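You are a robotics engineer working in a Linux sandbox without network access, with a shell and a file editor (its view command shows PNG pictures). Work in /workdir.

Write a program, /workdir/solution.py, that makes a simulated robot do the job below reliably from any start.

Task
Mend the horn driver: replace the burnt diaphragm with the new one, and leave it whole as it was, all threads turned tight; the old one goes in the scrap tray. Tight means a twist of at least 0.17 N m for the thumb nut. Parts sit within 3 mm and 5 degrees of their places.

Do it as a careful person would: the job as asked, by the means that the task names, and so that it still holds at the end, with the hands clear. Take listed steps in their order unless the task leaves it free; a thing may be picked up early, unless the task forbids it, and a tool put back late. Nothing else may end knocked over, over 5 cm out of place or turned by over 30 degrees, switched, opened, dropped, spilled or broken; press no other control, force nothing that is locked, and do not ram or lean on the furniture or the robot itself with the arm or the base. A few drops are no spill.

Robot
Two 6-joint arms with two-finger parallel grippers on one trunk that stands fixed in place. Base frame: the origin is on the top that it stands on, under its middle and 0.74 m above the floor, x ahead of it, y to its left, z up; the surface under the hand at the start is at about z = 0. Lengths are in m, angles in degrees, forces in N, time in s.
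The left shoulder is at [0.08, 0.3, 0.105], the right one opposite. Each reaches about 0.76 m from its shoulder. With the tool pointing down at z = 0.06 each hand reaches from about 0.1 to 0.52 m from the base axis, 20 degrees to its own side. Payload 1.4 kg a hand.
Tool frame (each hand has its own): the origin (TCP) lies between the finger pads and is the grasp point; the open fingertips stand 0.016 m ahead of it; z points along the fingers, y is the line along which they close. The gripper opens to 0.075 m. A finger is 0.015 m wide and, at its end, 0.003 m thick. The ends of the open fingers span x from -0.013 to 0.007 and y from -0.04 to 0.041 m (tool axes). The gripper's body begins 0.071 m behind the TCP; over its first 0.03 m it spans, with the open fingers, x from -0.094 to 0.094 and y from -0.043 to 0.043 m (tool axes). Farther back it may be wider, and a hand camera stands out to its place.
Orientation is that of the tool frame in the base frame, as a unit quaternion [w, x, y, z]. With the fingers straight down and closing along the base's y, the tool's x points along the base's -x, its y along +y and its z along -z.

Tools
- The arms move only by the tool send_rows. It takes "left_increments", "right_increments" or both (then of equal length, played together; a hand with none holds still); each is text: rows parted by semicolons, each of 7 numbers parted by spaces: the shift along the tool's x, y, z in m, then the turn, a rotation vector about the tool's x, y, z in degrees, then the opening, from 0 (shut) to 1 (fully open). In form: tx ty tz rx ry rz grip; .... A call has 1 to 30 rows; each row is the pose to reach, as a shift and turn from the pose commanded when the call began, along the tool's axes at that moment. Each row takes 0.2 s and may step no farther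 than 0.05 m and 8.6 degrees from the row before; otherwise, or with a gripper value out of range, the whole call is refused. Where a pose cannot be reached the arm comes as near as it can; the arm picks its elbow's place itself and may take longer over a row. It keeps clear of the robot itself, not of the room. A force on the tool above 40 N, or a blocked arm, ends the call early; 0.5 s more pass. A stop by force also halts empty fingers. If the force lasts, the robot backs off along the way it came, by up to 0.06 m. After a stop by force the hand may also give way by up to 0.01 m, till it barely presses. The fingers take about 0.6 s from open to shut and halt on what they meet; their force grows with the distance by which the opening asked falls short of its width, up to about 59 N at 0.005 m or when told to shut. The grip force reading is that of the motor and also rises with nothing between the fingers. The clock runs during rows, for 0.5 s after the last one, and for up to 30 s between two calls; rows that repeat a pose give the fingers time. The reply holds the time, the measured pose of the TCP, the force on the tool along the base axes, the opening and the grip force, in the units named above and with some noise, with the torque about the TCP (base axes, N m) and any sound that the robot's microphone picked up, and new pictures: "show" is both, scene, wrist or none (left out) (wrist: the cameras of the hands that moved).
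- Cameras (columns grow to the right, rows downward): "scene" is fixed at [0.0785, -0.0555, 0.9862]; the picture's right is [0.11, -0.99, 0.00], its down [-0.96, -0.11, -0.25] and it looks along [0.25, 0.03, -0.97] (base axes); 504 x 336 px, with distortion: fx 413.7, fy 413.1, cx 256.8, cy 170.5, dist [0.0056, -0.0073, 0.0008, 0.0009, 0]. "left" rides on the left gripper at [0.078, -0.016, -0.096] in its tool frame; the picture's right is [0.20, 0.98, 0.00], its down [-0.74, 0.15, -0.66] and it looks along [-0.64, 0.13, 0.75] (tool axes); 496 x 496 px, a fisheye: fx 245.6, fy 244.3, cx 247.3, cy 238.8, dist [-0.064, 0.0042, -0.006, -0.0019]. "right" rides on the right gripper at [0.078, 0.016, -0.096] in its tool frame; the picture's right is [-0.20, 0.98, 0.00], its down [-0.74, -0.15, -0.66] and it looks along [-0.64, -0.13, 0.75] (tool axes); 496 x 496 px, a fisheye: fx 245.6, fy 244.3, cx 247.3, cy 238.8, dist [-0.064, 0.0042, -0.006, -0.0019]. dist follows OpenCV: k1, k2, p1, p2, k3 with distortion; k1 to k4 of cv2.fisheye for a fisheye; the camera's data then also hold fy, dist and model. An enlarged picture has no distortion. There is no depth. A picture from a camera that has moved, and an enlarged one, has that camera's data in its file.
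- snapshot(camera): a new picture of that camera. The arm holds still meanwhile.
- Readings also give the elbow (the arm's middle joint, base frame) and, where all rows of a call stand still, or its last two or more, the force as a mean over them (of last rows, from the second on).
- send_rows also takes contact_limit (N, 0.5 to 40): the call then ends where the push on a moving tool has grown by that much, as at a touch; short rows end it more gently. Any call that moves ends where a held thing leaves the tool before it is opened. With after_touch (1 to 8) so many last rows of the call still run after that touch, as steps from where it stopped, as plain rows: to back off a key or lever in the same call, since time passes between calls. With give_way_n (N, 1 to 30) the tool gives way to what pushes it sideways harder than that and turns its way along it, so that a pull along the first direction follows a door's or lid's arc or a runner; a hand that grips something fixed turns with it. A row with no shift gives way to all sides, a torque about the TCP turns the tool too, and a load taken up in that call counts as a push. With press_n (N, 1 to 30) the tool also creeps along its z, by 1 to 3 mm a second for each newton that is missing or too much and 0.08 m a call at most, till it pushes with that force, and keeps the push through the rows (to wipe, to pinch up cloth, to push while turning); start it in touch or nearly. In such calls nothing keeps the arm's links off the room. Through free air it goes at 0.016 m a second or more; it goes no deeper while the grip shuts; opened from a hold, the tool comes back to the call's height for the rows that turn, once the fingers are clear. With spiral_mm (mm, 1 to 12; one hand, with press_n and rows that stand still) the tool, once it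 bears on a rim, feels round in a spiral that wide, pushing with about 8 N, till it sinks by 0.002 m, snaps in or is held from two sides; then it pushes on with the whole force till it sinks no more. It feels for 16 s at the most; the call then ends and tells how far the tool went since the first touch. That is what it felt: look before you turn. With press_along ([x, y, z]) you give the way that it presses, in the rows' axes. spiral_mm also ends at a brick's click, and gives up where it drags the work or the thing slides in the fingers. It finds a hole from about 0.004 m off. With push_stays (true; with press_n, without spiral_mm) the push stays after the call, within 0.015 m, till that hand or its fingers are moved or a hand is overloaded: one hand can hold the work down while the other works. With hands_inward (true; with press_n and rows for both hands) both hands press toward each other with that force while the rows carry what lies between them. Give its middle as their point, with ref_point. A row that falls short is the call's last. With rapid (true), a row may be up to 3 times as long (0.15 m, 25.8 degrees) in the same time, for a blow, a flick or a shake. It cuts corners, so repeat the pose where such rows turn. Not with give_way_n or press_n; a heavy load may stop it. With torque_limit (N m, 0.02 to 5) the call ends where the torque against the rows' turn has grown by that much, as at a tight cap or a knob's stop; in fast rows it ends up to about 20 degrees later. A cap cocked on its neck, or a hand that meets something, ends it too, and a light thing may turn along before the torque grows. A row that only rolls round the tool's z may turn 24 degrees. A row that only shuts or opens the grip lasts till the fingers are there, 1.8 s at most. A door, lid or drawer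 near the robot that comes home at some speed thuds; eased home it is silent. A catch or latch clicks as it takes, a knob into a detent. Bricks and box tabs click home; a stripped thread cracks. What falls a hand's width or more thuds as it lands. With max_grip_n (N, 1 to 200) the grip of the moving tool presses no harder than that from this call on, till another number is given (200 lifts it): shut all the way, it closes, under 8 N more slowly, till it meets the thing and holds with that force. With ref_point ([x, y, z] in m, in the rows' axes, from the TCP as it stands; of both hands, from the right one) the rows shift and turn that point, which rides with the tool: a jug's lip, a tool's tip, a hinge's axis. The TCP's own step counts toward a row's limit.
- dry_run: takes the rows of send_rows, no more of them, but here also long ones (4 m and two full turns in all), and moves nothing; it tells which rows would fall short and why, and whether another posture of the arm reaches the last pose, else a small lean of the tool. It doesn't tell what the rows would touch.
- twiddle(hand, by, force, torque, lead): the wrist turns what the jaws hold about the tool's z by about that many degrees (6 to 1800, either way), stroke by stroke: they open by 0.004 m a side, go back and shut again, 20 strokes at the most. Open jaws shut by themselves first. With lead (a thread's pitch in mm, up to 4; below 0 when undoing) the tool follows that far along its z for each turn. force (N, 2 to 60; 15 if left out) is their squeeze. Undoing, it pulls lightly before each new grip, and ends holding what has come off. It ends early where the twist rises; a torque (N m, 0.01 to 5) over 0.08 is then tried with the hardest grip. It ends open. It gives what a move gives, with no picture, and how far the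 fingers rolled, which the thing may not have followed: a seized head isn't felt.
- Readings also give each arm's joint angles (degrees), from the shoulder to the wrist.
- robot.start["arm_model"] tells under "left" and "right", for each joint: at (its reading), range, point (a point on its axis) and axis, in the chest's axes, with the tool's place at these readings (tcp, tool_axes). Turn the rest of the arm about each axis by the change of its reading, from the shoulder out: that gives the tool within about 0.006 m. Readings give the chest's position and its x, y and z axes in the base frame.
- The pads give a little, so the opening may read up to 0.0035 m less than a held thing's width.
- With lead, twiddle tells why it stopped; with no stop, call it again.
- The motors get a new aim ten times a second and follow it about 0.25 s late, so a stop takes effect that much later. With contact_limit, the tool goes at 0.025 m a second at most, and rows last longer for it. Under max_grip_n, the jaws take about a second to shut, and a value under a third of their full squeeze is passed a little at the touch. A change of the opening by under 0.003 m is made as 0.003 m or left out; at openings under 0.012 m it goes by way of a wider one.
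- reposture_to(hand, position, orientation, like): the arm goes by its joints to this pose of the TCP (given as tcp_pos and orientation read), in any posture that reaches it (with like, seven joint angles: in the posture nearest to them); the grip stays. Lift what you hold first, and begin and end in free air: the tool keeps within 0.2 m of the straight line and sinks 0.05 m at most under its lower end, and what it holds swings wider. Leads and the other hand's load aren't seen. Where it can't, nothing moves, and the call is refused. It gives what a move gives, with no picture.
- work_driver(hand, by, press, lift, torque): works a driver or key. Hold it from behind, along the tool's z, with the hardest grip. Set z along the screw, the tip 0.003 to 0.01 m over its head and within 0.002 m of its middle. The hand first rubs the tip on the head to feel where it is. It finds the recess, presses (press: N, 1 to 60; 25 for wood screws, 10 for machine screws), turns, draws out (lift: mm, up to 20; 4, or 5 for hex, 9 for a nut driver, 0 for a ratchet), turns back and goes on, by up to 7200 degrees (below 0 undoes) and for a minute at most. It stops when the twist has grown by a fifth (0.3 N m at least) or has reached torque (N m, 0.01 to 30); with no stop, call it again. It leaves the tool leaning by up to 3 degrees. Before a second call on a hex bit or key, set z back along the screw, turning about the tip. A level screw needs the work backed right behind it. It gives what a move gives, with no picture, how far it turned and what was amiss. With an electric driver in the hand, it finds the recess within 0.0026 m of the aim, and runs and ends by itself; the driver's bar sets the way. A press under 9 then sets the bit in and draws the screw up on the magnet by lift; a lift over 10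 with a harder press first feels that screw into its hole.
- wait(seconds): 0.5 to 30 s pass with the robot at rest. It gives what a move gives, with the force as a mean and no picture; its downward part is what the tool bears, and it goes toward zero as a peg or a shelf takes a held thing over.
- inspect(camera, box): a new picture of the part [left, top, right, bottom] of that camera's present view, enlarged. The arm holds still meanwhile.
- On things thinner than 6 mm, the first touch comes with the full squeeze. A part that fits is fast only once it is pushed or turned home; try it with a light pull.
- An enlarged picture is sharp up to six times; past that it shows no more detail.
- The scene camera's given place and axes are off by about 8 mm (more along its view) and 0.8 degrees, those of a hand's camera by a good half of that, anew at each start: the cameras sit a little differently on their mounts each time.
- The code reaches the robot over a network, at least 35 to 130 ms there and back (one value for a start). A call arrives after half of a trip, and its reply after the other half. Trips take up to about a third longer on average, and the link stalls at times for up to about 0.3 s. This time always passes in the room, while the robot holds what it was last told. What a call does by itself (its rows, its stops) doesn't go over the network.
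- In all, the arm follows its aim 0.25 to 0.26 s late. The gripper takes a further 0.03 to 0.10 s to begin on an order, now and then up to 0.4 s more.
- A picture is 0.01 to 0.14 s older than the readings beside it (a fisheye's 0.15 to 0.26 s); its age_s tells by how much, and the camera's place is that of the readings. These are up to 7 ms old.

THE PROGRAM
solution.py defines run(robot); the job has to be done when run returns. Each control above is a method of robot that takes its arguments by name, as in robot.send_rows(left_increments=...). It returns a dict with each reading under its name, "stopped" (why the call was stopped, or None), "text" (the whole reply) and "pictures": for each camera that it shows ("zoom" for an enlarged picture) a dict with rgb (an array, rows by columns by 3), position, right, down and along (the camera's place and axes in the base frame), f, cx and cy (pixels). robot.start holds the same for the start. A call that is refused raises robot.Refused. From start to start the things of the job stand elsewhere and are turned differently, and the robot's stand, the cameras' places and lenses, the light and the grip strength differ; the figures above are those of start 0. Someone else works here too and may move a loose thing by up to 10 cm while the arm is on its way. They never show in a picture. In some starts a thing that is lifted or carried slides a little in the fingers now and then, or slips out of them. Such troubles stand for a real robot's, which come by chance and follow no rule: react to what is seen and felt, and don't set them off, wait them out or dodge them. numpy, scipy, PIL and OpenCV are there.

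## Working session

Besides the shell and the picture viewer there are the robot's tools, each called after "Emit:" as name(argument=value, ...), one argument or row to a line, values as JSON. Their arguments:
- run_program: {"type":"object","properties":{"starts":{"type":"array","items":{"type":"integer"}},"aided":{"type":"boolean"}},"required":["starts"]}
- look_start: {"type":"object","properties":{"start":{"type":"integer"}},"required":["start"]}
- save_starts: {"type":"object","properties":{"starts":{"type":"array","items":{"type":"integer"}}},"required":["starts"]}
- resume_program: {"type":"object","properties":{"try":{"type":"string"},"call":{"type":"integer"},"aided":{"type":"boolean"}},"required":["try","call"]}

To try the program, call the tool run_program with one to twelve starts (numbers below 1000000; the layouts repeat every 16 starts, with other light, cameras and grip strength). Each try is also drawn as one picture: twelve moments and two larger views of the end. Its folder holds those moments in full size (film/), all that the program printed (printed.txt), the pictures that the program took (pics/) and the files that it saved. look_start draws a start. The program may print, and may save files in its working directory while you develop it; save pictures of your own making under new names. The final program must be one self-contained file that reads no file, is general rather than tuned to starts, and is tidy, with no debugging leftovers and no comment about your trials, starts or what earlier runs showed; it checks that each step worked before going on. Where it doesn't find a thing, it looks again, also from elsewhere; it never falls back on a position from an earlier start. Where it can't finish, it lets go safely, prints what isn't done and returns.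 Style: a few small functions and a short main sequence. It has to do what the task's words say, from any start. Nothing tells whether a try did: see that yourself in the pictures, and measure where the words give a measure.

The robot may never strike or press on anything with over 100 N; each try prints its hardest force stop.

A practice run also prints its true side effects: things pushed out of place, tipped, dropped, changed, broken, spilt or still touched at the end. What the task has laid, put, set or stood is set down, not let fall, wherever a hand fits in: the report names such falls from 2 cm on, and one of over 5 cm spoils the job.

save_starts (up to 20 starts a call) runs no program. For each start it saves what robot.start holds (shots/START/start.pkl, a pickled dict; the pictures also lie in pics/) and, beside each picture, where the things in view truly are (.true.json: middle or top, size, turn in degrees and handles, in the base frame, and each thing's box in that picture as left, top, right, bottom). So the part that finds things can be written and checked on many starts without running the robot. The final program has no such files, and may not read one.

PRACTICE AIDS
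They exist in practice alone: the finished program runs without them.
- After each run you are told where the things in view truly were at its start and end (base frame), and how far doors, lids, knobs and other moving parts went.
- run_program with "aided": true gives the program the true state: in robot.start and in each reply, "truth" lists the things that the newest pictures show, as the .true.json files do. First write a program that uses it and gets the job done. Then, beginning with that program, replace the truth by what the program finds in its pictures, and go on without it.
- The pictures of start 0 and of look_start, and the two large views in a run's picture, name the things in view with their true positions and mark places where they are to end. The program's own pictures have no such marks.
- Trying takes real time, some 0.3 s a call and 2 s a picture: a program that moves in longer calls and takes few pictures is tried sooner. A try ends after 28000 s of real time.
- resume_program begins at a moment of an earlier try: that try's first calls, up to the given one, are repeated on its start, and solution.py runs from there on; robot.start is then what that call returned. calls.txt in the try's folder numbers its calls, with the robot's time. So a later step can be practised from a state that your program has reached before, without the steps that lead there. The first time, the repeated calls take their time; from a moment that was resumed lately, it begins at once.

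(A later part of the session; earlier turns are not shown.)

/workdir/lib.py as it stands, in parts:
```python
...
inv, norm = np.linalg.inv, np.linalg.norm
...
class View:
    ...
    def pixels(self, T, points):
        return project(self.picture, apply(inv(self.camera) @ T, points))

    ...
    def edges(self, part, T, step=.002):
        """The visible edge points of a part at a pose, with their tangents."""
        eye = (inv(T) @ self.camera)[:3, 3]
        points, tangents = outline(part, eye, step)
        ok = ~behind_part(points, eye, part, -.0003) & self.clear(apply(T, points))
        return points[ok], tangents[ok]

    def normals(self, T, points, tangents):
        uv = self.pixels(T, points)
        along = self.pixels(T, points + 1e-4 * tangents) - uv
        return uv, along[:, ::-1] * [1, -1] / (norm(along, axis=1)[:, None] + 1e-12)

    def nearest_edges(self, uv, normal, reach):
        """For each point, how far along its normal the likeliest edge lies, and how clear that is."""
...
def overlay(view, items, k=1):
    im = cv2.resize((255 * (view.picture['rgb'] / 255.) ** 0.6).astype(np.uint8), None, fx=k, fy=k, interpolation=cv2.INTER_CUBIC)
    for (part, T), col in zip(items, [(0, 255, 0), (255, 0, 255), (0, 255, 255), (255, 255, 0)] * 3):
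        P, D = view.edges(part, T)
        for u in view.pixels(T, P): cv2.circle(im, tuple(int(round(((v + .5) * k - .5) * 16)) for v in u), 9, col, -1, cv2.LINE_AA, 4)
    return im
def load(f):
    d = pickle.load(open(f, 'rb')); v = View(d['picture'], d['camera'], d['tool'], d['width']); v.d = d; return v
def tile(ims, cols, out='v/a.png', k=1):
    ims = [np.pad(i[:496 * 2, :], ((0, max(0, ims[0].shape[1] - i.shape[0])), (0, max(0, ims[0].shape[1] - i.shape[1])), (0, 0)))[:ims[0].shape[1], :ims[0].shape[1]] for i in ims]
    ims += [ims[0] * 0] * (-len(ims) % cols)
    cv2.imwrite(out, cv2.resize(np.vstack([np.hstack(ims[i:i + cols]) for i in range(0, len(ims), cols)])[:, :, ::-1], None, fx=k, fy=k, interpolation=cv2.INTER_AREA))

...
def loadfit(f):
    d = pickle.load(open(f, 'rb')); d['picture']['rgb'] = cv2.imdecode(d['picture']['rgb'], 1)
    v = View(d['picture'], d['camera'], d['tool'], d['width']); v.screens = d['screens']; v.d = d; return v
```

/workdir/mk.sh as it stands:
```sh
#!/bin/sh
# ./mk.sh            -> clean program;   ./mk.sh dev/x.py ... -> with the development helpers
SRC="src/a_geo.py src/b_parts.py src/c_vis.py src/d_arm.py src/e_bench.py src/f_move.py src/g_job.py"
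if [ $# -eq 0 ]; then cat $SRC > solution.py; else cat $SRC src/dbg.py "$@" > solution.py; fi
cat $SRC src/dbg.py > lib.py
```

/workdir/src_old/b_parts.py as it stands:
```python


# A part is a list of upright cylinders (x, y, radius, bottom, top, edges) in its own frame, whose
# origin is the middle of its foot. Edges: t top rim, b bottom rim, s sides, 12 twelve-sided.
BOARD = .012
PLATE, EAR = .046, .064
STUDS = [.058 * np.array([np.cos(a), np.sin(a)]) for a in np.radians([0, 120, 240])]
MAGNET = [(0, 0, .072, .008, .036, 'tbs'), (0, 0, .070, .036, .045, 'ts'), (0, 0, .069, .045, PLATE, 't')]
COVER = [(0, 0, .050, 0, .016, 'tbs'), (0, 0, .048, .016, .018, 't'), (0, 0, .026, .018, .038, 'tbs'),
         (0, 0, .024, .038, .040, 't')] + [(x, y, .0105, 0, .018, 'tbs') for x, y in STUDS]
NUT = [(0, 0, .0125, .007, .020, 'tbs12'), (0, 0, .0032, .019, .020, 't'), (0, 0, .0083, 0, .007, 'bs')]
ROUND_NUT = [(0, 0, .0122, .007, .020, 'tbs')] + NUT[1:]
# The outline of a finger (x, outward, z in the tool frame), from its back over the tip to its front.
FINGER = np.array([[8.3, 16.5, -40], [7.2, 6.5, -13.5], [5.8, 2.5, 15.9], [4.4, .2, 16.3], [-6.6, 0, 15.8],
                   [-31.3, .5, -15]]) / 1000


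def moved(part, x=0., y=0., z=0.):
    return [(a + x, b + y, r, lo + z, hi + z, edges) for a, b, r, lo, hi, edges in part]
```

View /workdir/v/a.png

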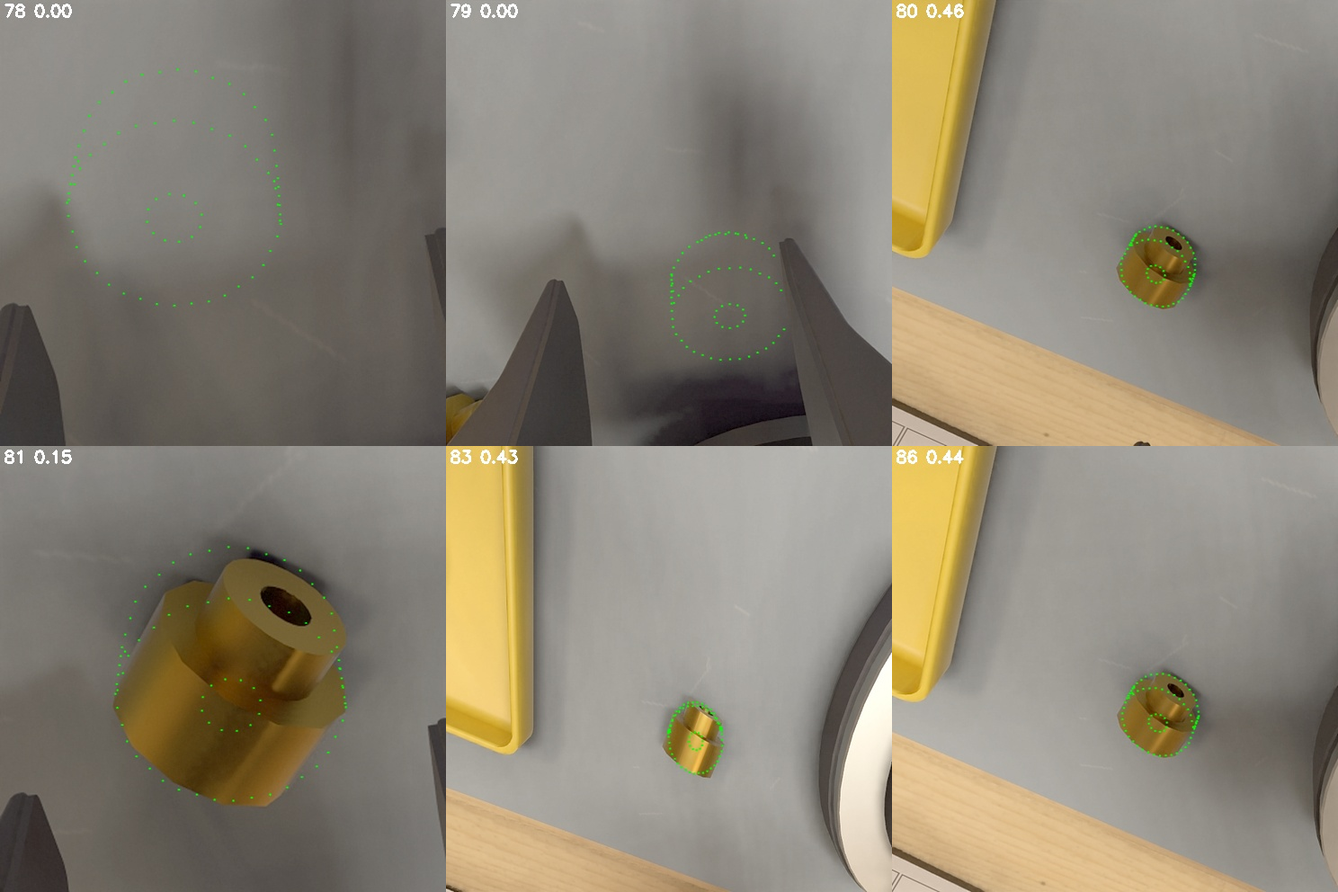

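```bash
cd /workdir; for r in 022_start0 022_start10 023_start0; do echo $r; grep -E "plan thumb|stroke|wind" runs/$r/trace.txt | cut -c1-110 | awk '/plan/{c=0; print; next} {c++; if (c<=2 || c==6 || /wind/) print}'; done
```

```text
022_start0
  43   51  plan thumb nut 1 r turn 0 lean 12 [345.8 -5.1 76.0] t0.0 y3.7
  53   63   stroke 75 1.2 [-1.7 1.9 3.0] r [345.2 -5.1 100.8] F[-0.1 -0.7  1.1] Tz-0.02 w22.3 
  55   68   stroke 75 1.6 [-1.1 0.7 3.2] r [345.8 -6.3 101.0] F[0.2 0.5 2.9] Tz-0.05 w23.7 
  63   90   stroke 75 3.3 [-0.7 0.5 4.2] r [346.2 -6.4 101.9] F[-3.2 -2.4 -0.3] Tz-0.08 w23.7 
 113  172  plan thumb nut 2 l turn 0 lean 0 [255.8 39.4 76.0] t0.0 y3.7
 130  196   stroke 105 1.2 [-3.3 0.7 0.5] l [252.8 40.2 98.5] F[-1.3 -1.5 -0.5] Tz-0.01 w22.5 
 132  202   stroke 105 1.8 [-4.1 0.1 0.6] l [252.0 39.4 98.6] F[-1.2 -2.  -0.4] Tz-0.01 w23.5 
 140  226   stroke 105 4.1 [-3.9 0.1 3.0] l [252.1 39.5 101.0] F[-0.3 -1.8  0.3] Tz-0.11 w23.3 
 178  288  plan thumb nut 3 r turn 0 lean 0 [262.2 -60.9 76.0] t0.0 y3.7
 191  308   stroke 105 1.1 [-1.0 1.5 2.0] r [261.1 -59.5 100.0] F[0.6 3.2 3.1] Tz-0.03 w22.5 
 193  314   stroke 105 1.7 [0.9 0.5 3.7] r [263.1 -60.5 101.7] F[-0.6  0.7  1.5] Tz-0.03 w23.7 
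 201  339   stroke 105 4.0 [0.6 0.6 5.8] r [262.7 -60.4 103.8] F[-0.6  0.8  1.4] Tz-0.04 w23.7 
022_start10
  44   50  plan thumb nut 1 r turn 0 lean 4 [333.1 -6.7 76.0] t0.0 y-9.9
  57   65   stroke 105 1.4 [-0.6 0.9 2.0] r [333.0 -6.1 100.0] F[1.4 2.3 0.9] Tz-0.03 w23.8 
  59   71   stroke 105 2.0 [-0.9 0.9 2.5] r [332.8 -6.2 100.4] F[3.3 2.8 2.1] Tz-0.03 w22.6 
  67   95   stroke 105 4.3 [-1.5 0.5 5.7] r [332.3 -6.6 103.6] F[1.2 1.5 0.6] Tz-0.06 w23.5 
 105  155  plan thumb nut 2 l turn 0 lean 0 [256.1 57.9 76.0] t0.0 y-9.9
 117  173   stroke 105 1.6 [-2.0 -0.9 -0.4] l [254.2 57.1 97.6] F[-0.4  0.2  0. ] Tz-0.04 w23.2 
 119  179   stroke 105 2.2 [-1.2 -0.0 0.2] l [255.0 57.9 98.2] F[ 0.3 -1.1 -0.2] Tz-0.05 w23.8 
 127  203   stroke 105 4.5 [-1.2 0.4 2.8] l [254.9 58.1 100.8] F[-0.2 -3.   0.7] Tz-0.03 w22.6 
 165  264  plan thumb nut 3 r turn 0 lean 0 [238.7 -41.1 76.0] t0.0 y-9.9
 183  288   stroke 105 1.1 [-3.8 2.1 4.1] r [235.2 -39.3 102.1] F[-1.8  0.3  3.4] Tz-0.03 w22.2 
 185  294   stroke 105 1.7 [-5.3 2.8 2.3] r [233.7 -38.6 100.3] F[-1.   1.7  2.5] Tz-0.05 w22.4 
 193  318   stroke 105 4.0 [-3.5 1.5 4.9] r [235.6 -39.8 102.9] F[-1.4  0.9  0.4] Tz-0.08 w23.8 
023_start0
 467  617  plan thumb nut 1 r turn 0 lean 12 [161.4 -80.3 13.2] t0.0 y31.1
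 513  670   stroke -80 3.8 [0.5 -0.7 9.1] r [345.2 -5.1 108.0] F[-2.2 -0.9  0. ] Tz0.05 w23.7 
 515  678   stroke -80 3.3 [-0.7 0.4 8.4] r [344.0 -4.0 107.3] F[-3.1 -2.1 -0.1] Tz0.05 w22.5 
 534  701   wind False 76 -> 31 r [343.2 -3.1 104.9] F[ 1.2 -0.5  1.5] Tz0.00 w22.3 
 536  703   stroke -80 2.0 [-4.4 3.7 3.0] r [342.1 -2.6 101.9] F[-3.  -2.8 -0.9] Tz-0.03 w36.3 row 2 steps far
 551  715   wind False 76 -> 31 r [343.1 -2.3 102.2] F[1.2 0.2 0.2] Tz0.05 w22.3 
 577  814   wind True 33 -> 21 r [344.4 -4.0 95.1] F[ 1.9  0.  -0.2] Tz0.50 w23.1 
 583  818  plan thumb nut 2 l turn 0 lean 8 [218.5 104.1 12.7] t0.0 y50.6
 717  936   stroke -105 3.6 [4.6 4.1 5.4] l [258.9 42.8 102.6] F[ 1.9  0.6 -0.1] Tz0.01 w23.7 
 719  950   stroke -105 3.0 [4.5 3.8 4.8] l [258.8 42.5 102.0] F[ 3.  -0.5  1.9] Tz0.05 w22.3 
 727 1004   stroke -105 0.7 [4.0 3.9 2.6] l [258.4 42.5 99.8] F[2.  0.5 0.6] Tz0.02 w23.5 
 744 1071   wind True 31 -> 10 l [254.0 42.3 97.4] F[-0.7  1.5 -0.4] Tz0.48 w22.5 
 750 1075  plan thumb nut 3 r turn 25 lean 0 [245.8 -148.4 12.3] t0.0 y1.4
 770 1099  plan thumb nut 3 r turn 0 lean 0 [333.9 -131.2 11.2] t7.1 y7.6
 845 1167  plan thumb nut 3 r turn 0 lean 0 [336.3 -131.7 0.3] t7.5 y8.1
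```

```bash
cd /workdir; python3 - <<'E'
import pickle
s=pickle.load(open('shots/0/start.pkl','rb'))
import numpy as np
np.set_printoptions(precision=4,suppress=True)
for k,v in s['arm_model']['left'].items(): print(k, np.array(v).tolist())
E
```

```text
at [0.5, 25.22, 0.01, 78.28, 77.09, 89.5, 0.54]
range [[-148.0, 173.0], [-88.0, 118.0], [0.0, 0.0], [2.0, 175.0], [-88.0, 88.0], [2.0, 178.0], [-118.0, 118.0]]
point [[0.06, 0.3, -0.0409], [0.08, 0.2998, 0.0], [0.08, 0.2998, 0.0], [0.1925, 0.2988, 0.2389], [0.4447, 0.2966, 0.24], [0.4835, 0.2963, 0.1656], [0.4436, 0.2963, 0.1307]]
axis [[0.0, 0.0, -1.0], [0.0088, 1.0, 0.0], [0.0, 0.0, 0.0], [0.0088, 1.0, 0.0], [0.0088, 1.0, 0.0], [0.9999, -0.0087, -0.0104], [0.0104, 0.0086, 0.9999]]
slides [False, False, False, False, False, False, False]
tcp [0.3982, 0.2952, 0.0002]
tool_axes [[-0.9999, -0.0006, 0.0104], [-0.0007, 1.0, -0.0086], [-0.0104, -0.0086, -0.9999]]
```

```bash
cd /workdir; ./mk.sh; cat > t23.py <<'E'
from lib import *
import sys
ims=[]
for f in sys.argv[1:]:
    v=loadfit(f); ims.append(overlay(v,[(v.d['part'],v.d['T'])],2))
    print(f, v.d['q'], v.picture['f'], v.picture['rgb'].shape)
tile(ims,2,k=.9)
E
python3 t23.py runs/023_start0/f075.pkl runs/023_start0/f074.pkl runs/023_start0/f077.pkl runs/023_start0/f044.pkl
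```

```text
runs/023_start0/f075.pkl 0.6796326637268066 1311.4 (496, 496, 3)
runs/023_start0/f074.pkl 0.5466047525405884 517.4 (496, 496, 3)
runs/023_start0/f077.pkl 0.9066439270973206 1353.2 (496, 496, 3)
runs/023_start0/f044.pkl 0.6716630458831787 1377.3 (496, 496, 3)
```

View /workdir/v/a.png

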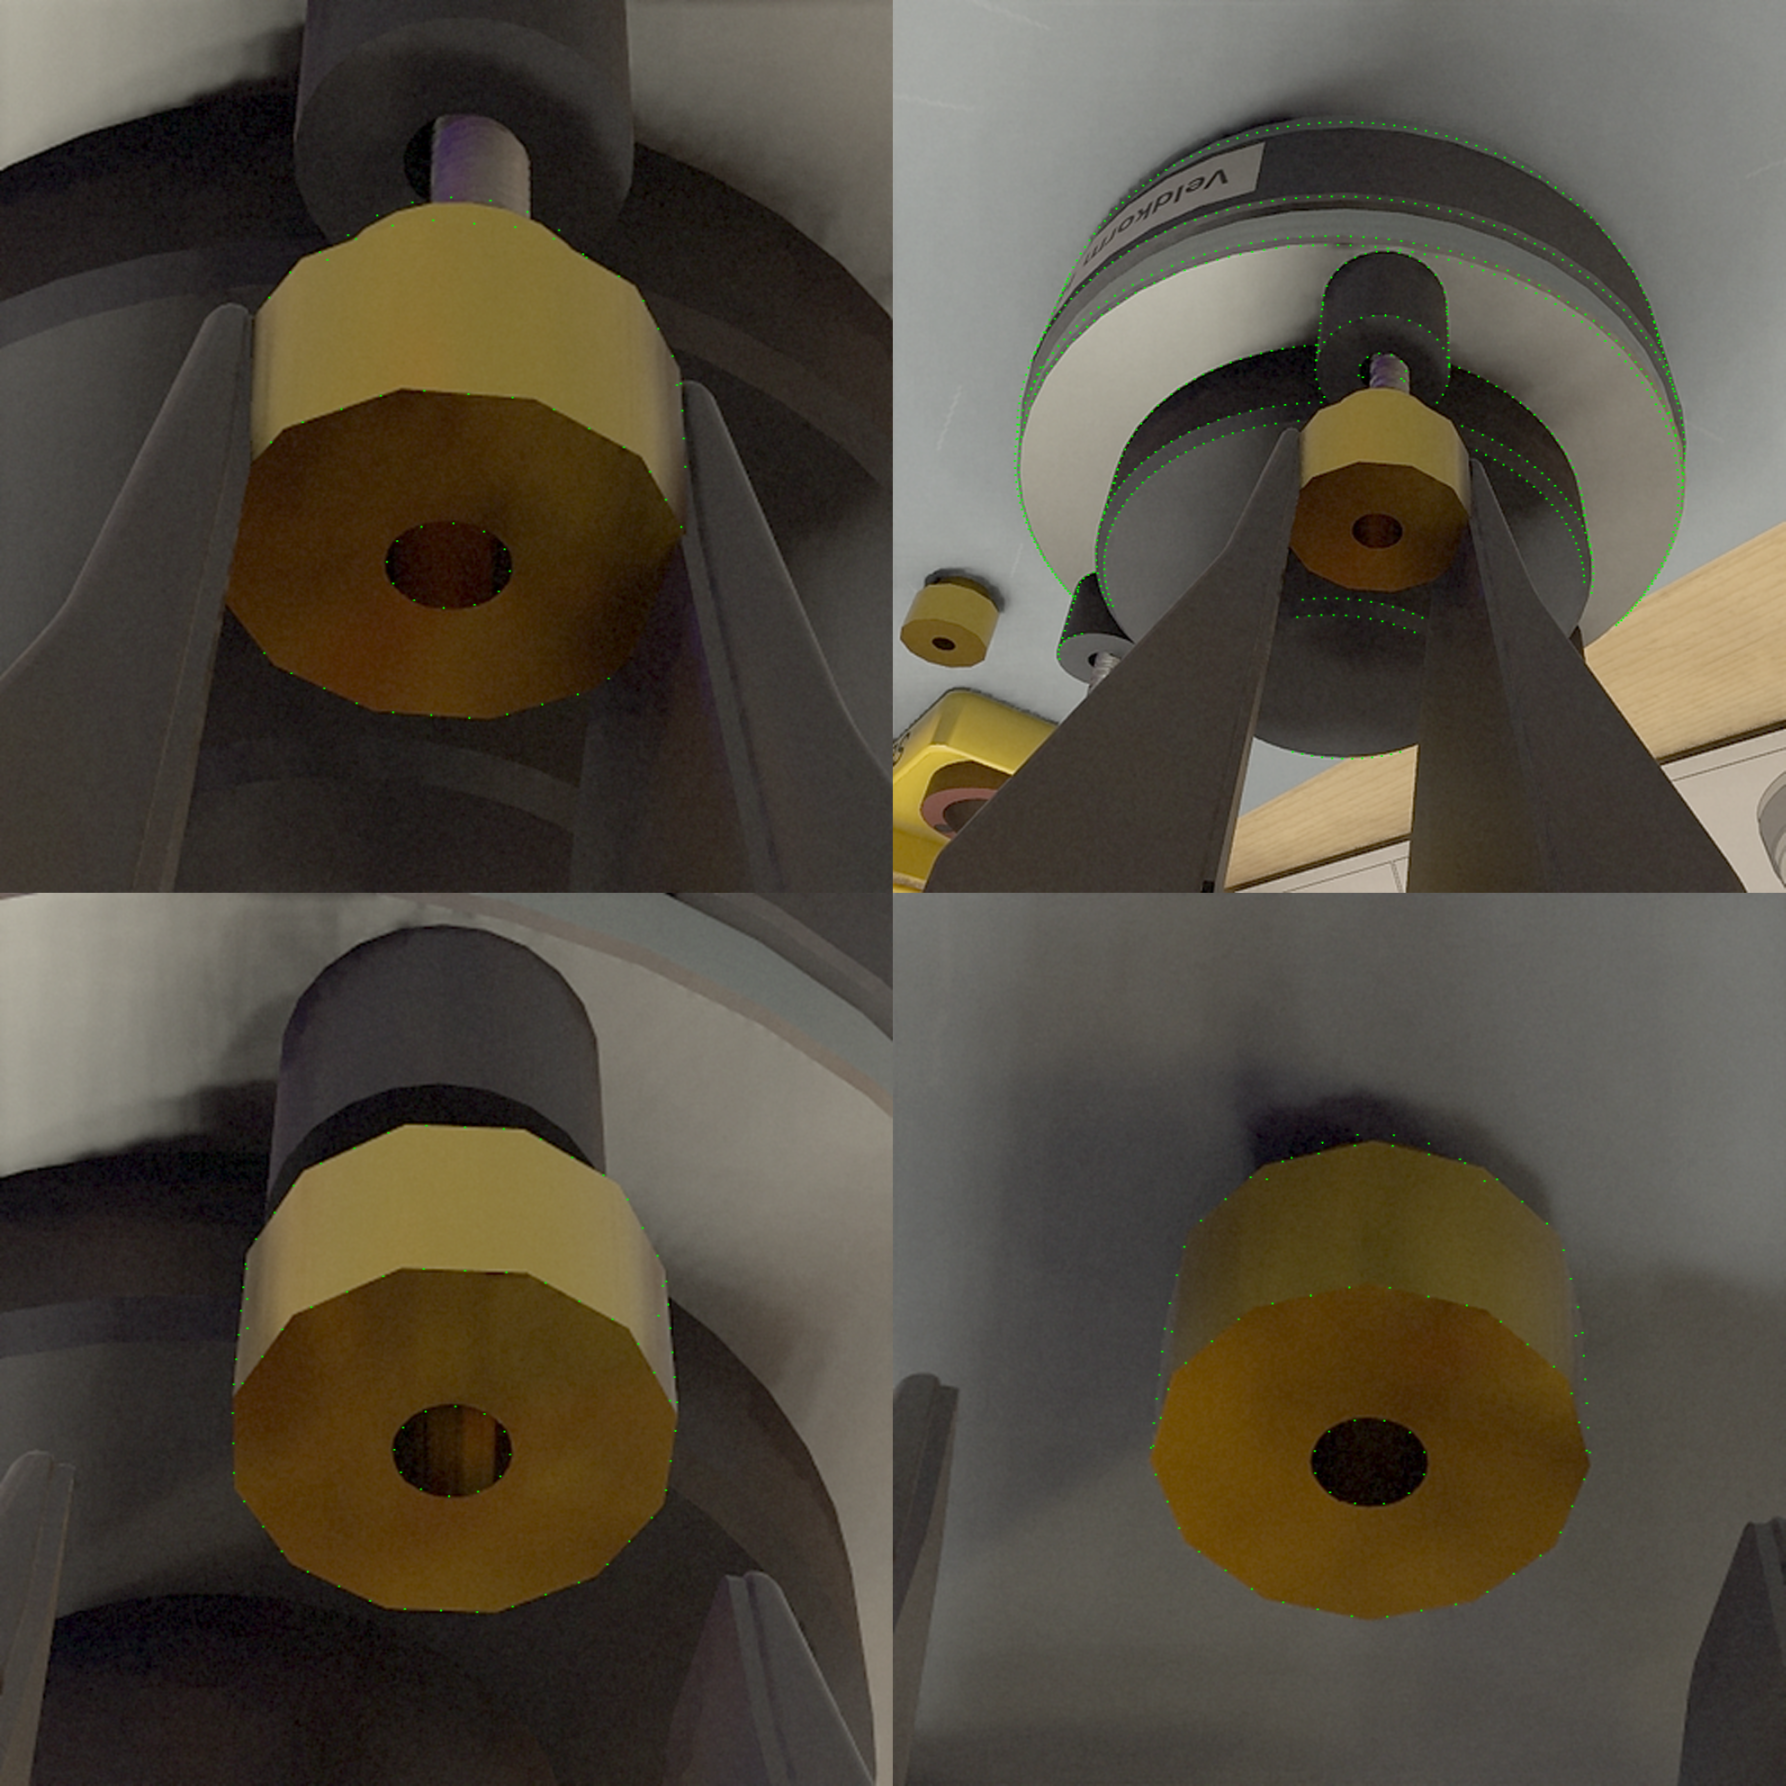

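```bash
cd /workdir; cat > t24.py <<'E'
from lib import *
import glob, sys
fs=[f for r in sys.argv[1:] for f in sorted(glob.glob('runs/%s/f*.pkl'%r))]
rims=[(.072,.008),(.072,.036),(.070,.036),(.070,.045),(.069,.046),(.019,.046),(.019,.051),(.017,.053),(.050,.046),(.050,.062),(.048,.064),(.026,.064),(.026,.084),(.024,.086)]
im=np.full((len(rims)*110,1440,3),255,np.uint8)
res={r:[] for r in rims}
for f in fs:
    v=loadfit(f); d=v.d
    if d['part'][0][2]!=.072 or d['q']<.45 or 'model' in v.picture and v.picture.get('model')=='fisheye': continue
    T=d['T']; P,D=v.edges(d['part'],T,.001)
    uv,n=v.normals(T,P,D); off,cl=v.nearest_edges(uv,n,4)
    rad=P*[1,1,0]; R=norm(rad,axis=1); rad=rad/R[:,None]
    gain=((v.pixels(T,P+1e-4*rad)-uv)*n).sum(1)/1e-4
    for k,(r,z) in enumerate(rims):
        m=(abs(R-r)<1e-5)&(abs(P[:,2]-z)<7e-4)&(cl>.4)&(abs(gain)>1200)&(abs(D[:,2])<.5)
        for a,e in zip(np.degrees(np.arctan2(P[m,1],P[m,0]))%360, off[m]/gain[m]*1000):
            res[(r,z)].append((a,e))
            cv2.circle(im,(int(a*4),int(k*110+55-e*40)),1,(0,0,0),-1)
for k,r in enumerate(rims):
    cv2.line(im,(0,k*110+55),(1440,k*110+55),(0,0,255),1); cv2.putText(im,str(r),(4,k*110+16),0,.5,(255,0,0),1)
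    A=np.array(res[r])
    if len(A)>50:
        e=A[:,1]-A[:,1].mean(); sp=[(abs((e*np.exp(1j*N*np.radians(A[:,0]))).mean()),N,np.degrees(np.angle((e*np.exp(1j*N*np.radians(A[:,0]))).mean()))/N) for N in range(8,70)]
        print(r,len(A),'median %.2f'%np.median(A[:,1]),'amp %.3f N %d phase %.1f'%max(sp))
cv2.imwrite('v/a.png',im)
E
python3 t24.py 023_start0 022_start0; python3 t24.py 022_start10 >/tmp/o; cat /tmp/o;  python3 t24.py 023_start0 022_start0 > /dev/null
```

```text
(0.072, 0.008) 4611 median -0.11 amp 0.051 N 14 phase 11.7
(0.072, 0.036) 7219 median -0.02 amp 0.052 N 11 phase 15.3
(0.07, 0.045) 9824 median -0.24 amp 0.028 N 12 phase -0.9
(0.069, 0.046) 10231 median 0.07 amp 0.030 N 13 phase -4.9
(0.05, 0.046) 2714 median -0.01 amp 0.025 N 12 phase 14.1
(0.05, 0.062) 4031 median -0.01 amp 0.036 N 11 phase -3.9
(0.048, 0.064) 3712 median 0.01 amp 0.048 N 10 phase 1.9
(0.026, 0.064) 810 median -0.02 amp 0.042 N 8 phase -21.2
(0.026, 0.084) 1741 median 0.01 amp 0.028 N 10 phase -12.2
(0.024, 0.086) 2158 median -0.06 amp 0.018 N 10 phase -5.5
(0.072, 0.008) 1051 median -0.10 amp 0.051 N 12 phase -7.2
(0.072, 0.036) 1731 median -0.02 amp 0.044 N 8 phase 8.6
(0.07, 0.045) 2337 median -0.45 amp 0.044 N 10 phase -15.5
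(0.069, 0.046) 2460 median 0.11 amp 0.023 N 48 phase -0.1
(0.05, 0.046) 652 median -0.14 amp 0.035 N 10 phase -2.1
(0.05, 0.062) 1281 median -0.02 amp 0.040 N 8 phase 9.0
(0.048, 0.064) 1387 median -0.00 amp 0.052 N 10 phase 12.2
(0.026, 0.064) 411 median -0.03 amp 0.057 N 8 phase 4.5
(0.026, 0.084) 914 median 0.02 amp 0.034 N 18 phase 1.0
(0.024, 0.086) 923 median -0.02 amp 0.021 N 10 phase 15.5
```

View /workdir/v/a.png

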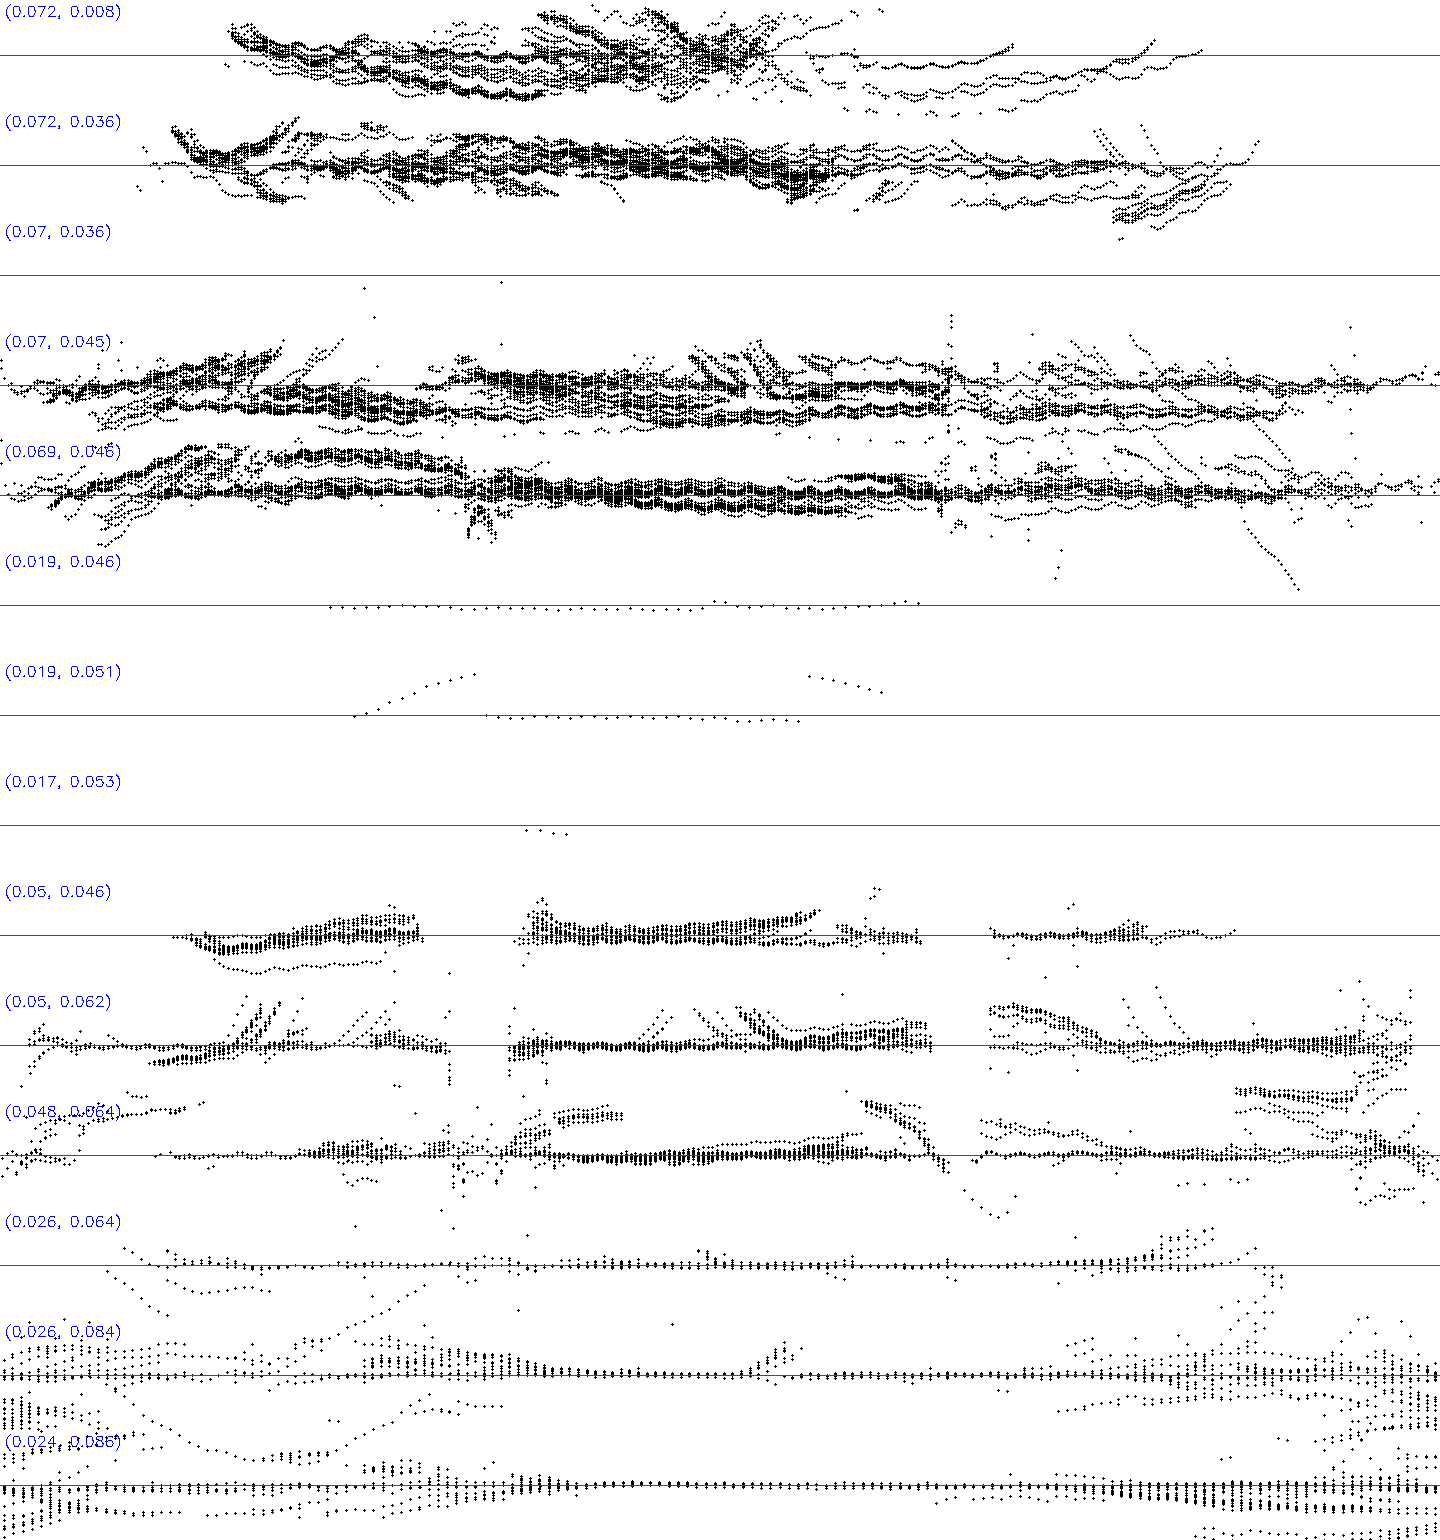

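```bash
cd /workdir; grep -E "sight" runs/023_start0/trace.txt | cut -c1-70 | head -40 | awk '{printf "%s %s %s %s | ", $1,$4,$5,$6} END{print ""}'; cat > t25.py <<'E'
from lib import *
import sys
ims=[]
for f in sys.argv[1:]:
    v=loadfit(f); T=v.d['T']; eye=(inv(T)@v.camera)[:3,3]
    a=np.arctan2(eye[1],eye[0])+.45
    u=v.pixels(T,np.array([[.07*np.cos(a),.07*np.sin(a),.035]]))[0].astype(int)
    im=overlay(v,[(v.d['part'],T)],5)
    x,y=np.clip(u*5-300,0,496*5-600)
    ims.append(im[y:y+600,x:x+600])
tile(ims,3)
E
python3 t25.py runs/023_start0/f0{09,11,21,23,74}.pkl runs/022_start10/f015.pkl
```

```text
287 r f1 0.77 | 344 l f8 0.74 | 353 l f10 0.77 | 362 l f12 0.73 | 371 l f14 0.75 | 380 l f16 0.72 | 390 l f18 0.75 | 409 l f22 0.72 | 419 l f24 0.73 | 428 l f26 0.70 | 437 l f28 0.71 | 446 l f30 0.72 | 466 l f32 0.72 | 488 r f36 0.80 | 497 r f38 0.75 | 506 r f40 0.74 | 582 r f42 0.77 | 604 l f46 0.56 | 610 l f48 0.55 | 619 l f50 0.54 | 628 l f52 0.56 | 633 l f54 0.54 | 640 l f56 0.55 | 647 l f58 0.55 | 652 l f60 0.57 | 659 l f62 0.56 | 666 l f64 0.55 | 675 l f66 0.53 | 682 l f68 0.56 | 691 l f70 0.57 | 700 l f72 0.54 | 709 l f74 0.55 | 749 l f76 0.53 | 
```

View /workdir/v/a.png

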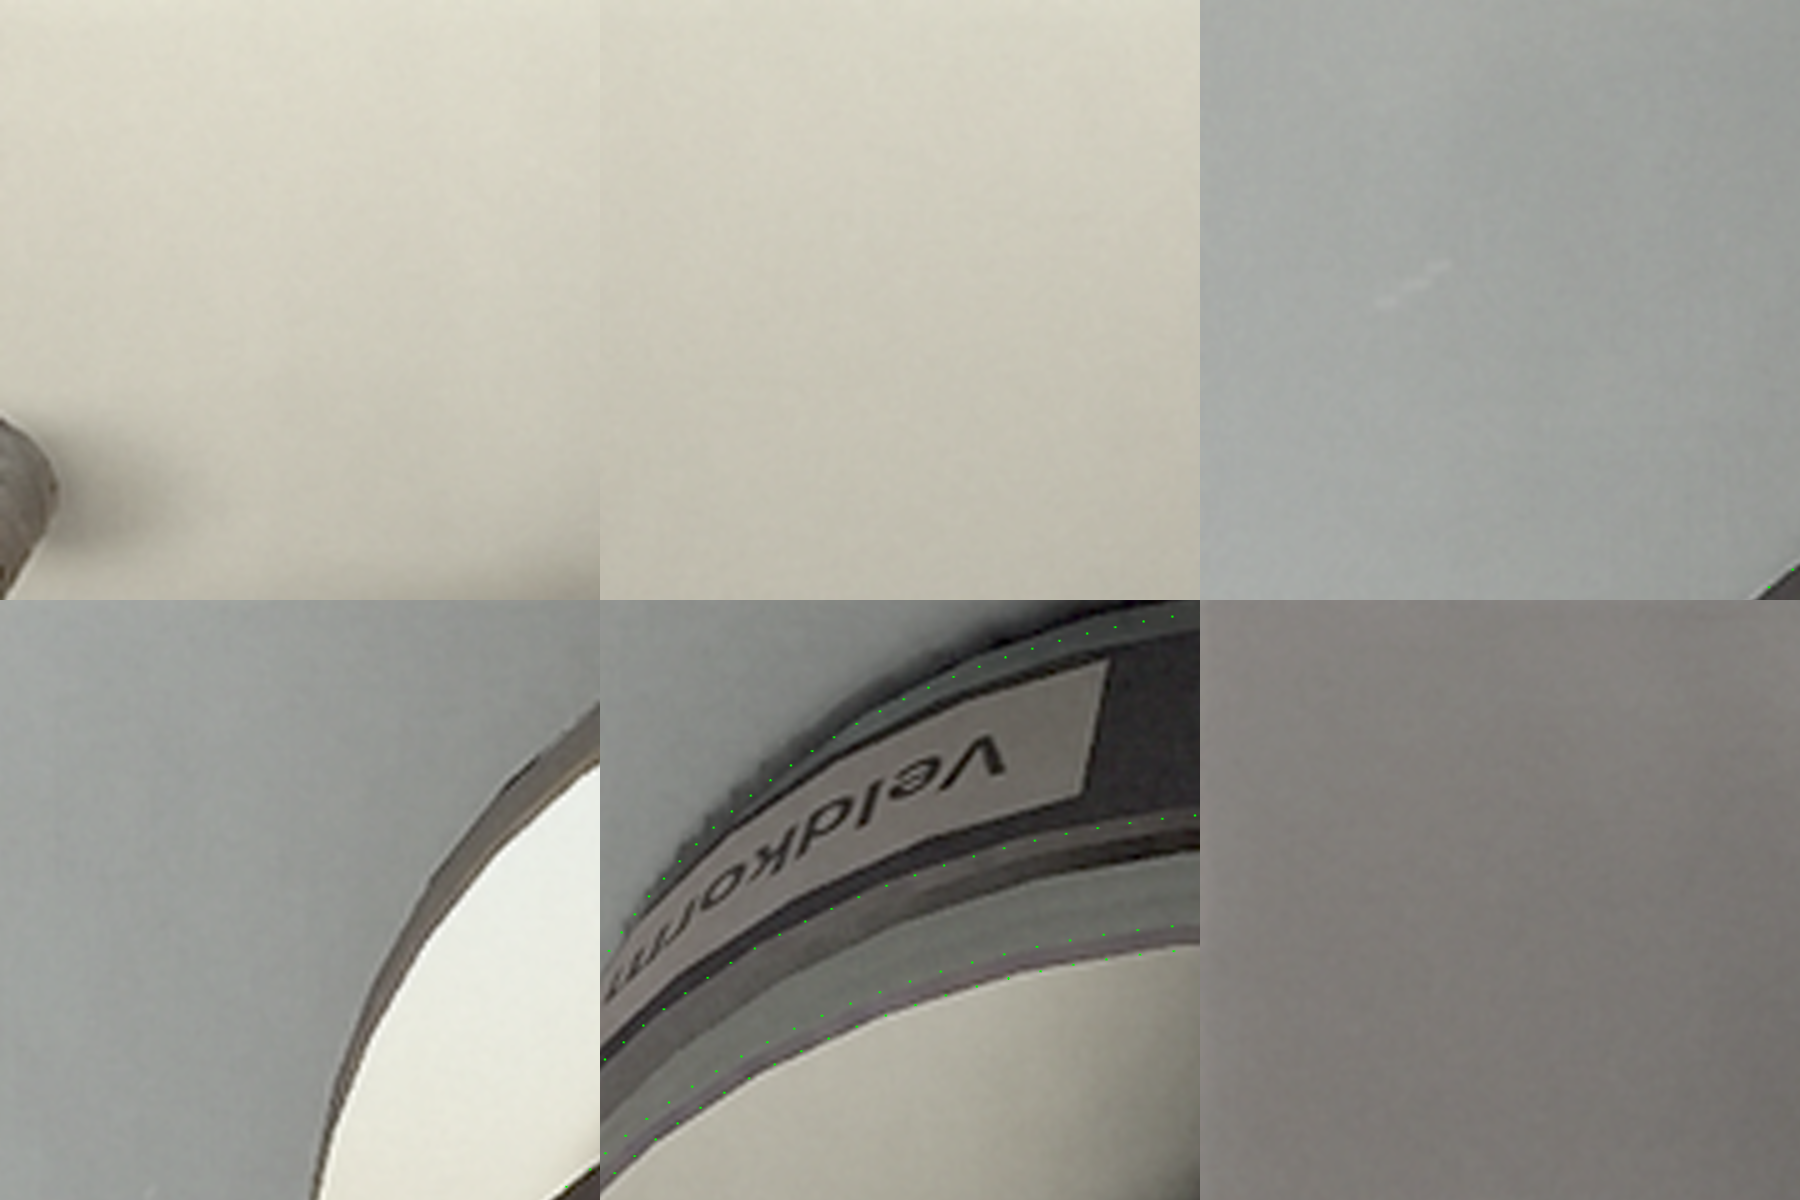

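```bash
cd /workdir; sed -i 's/+.45/+.1/; s/u\*5-300,0,496\*5-600/u*5-300,0,496*5-600/; s/,.035\]\]/,.028]]/' t25.py; python3 t25.py runs/023_start0/f0{01,08,18,22,36}.pkl runs/022_start10/f0$(grep "sight" runs/022_start10/trace.txt | tail -1 | awk '{print substr($5,2)}').pkl
```

```text
(no output)
```

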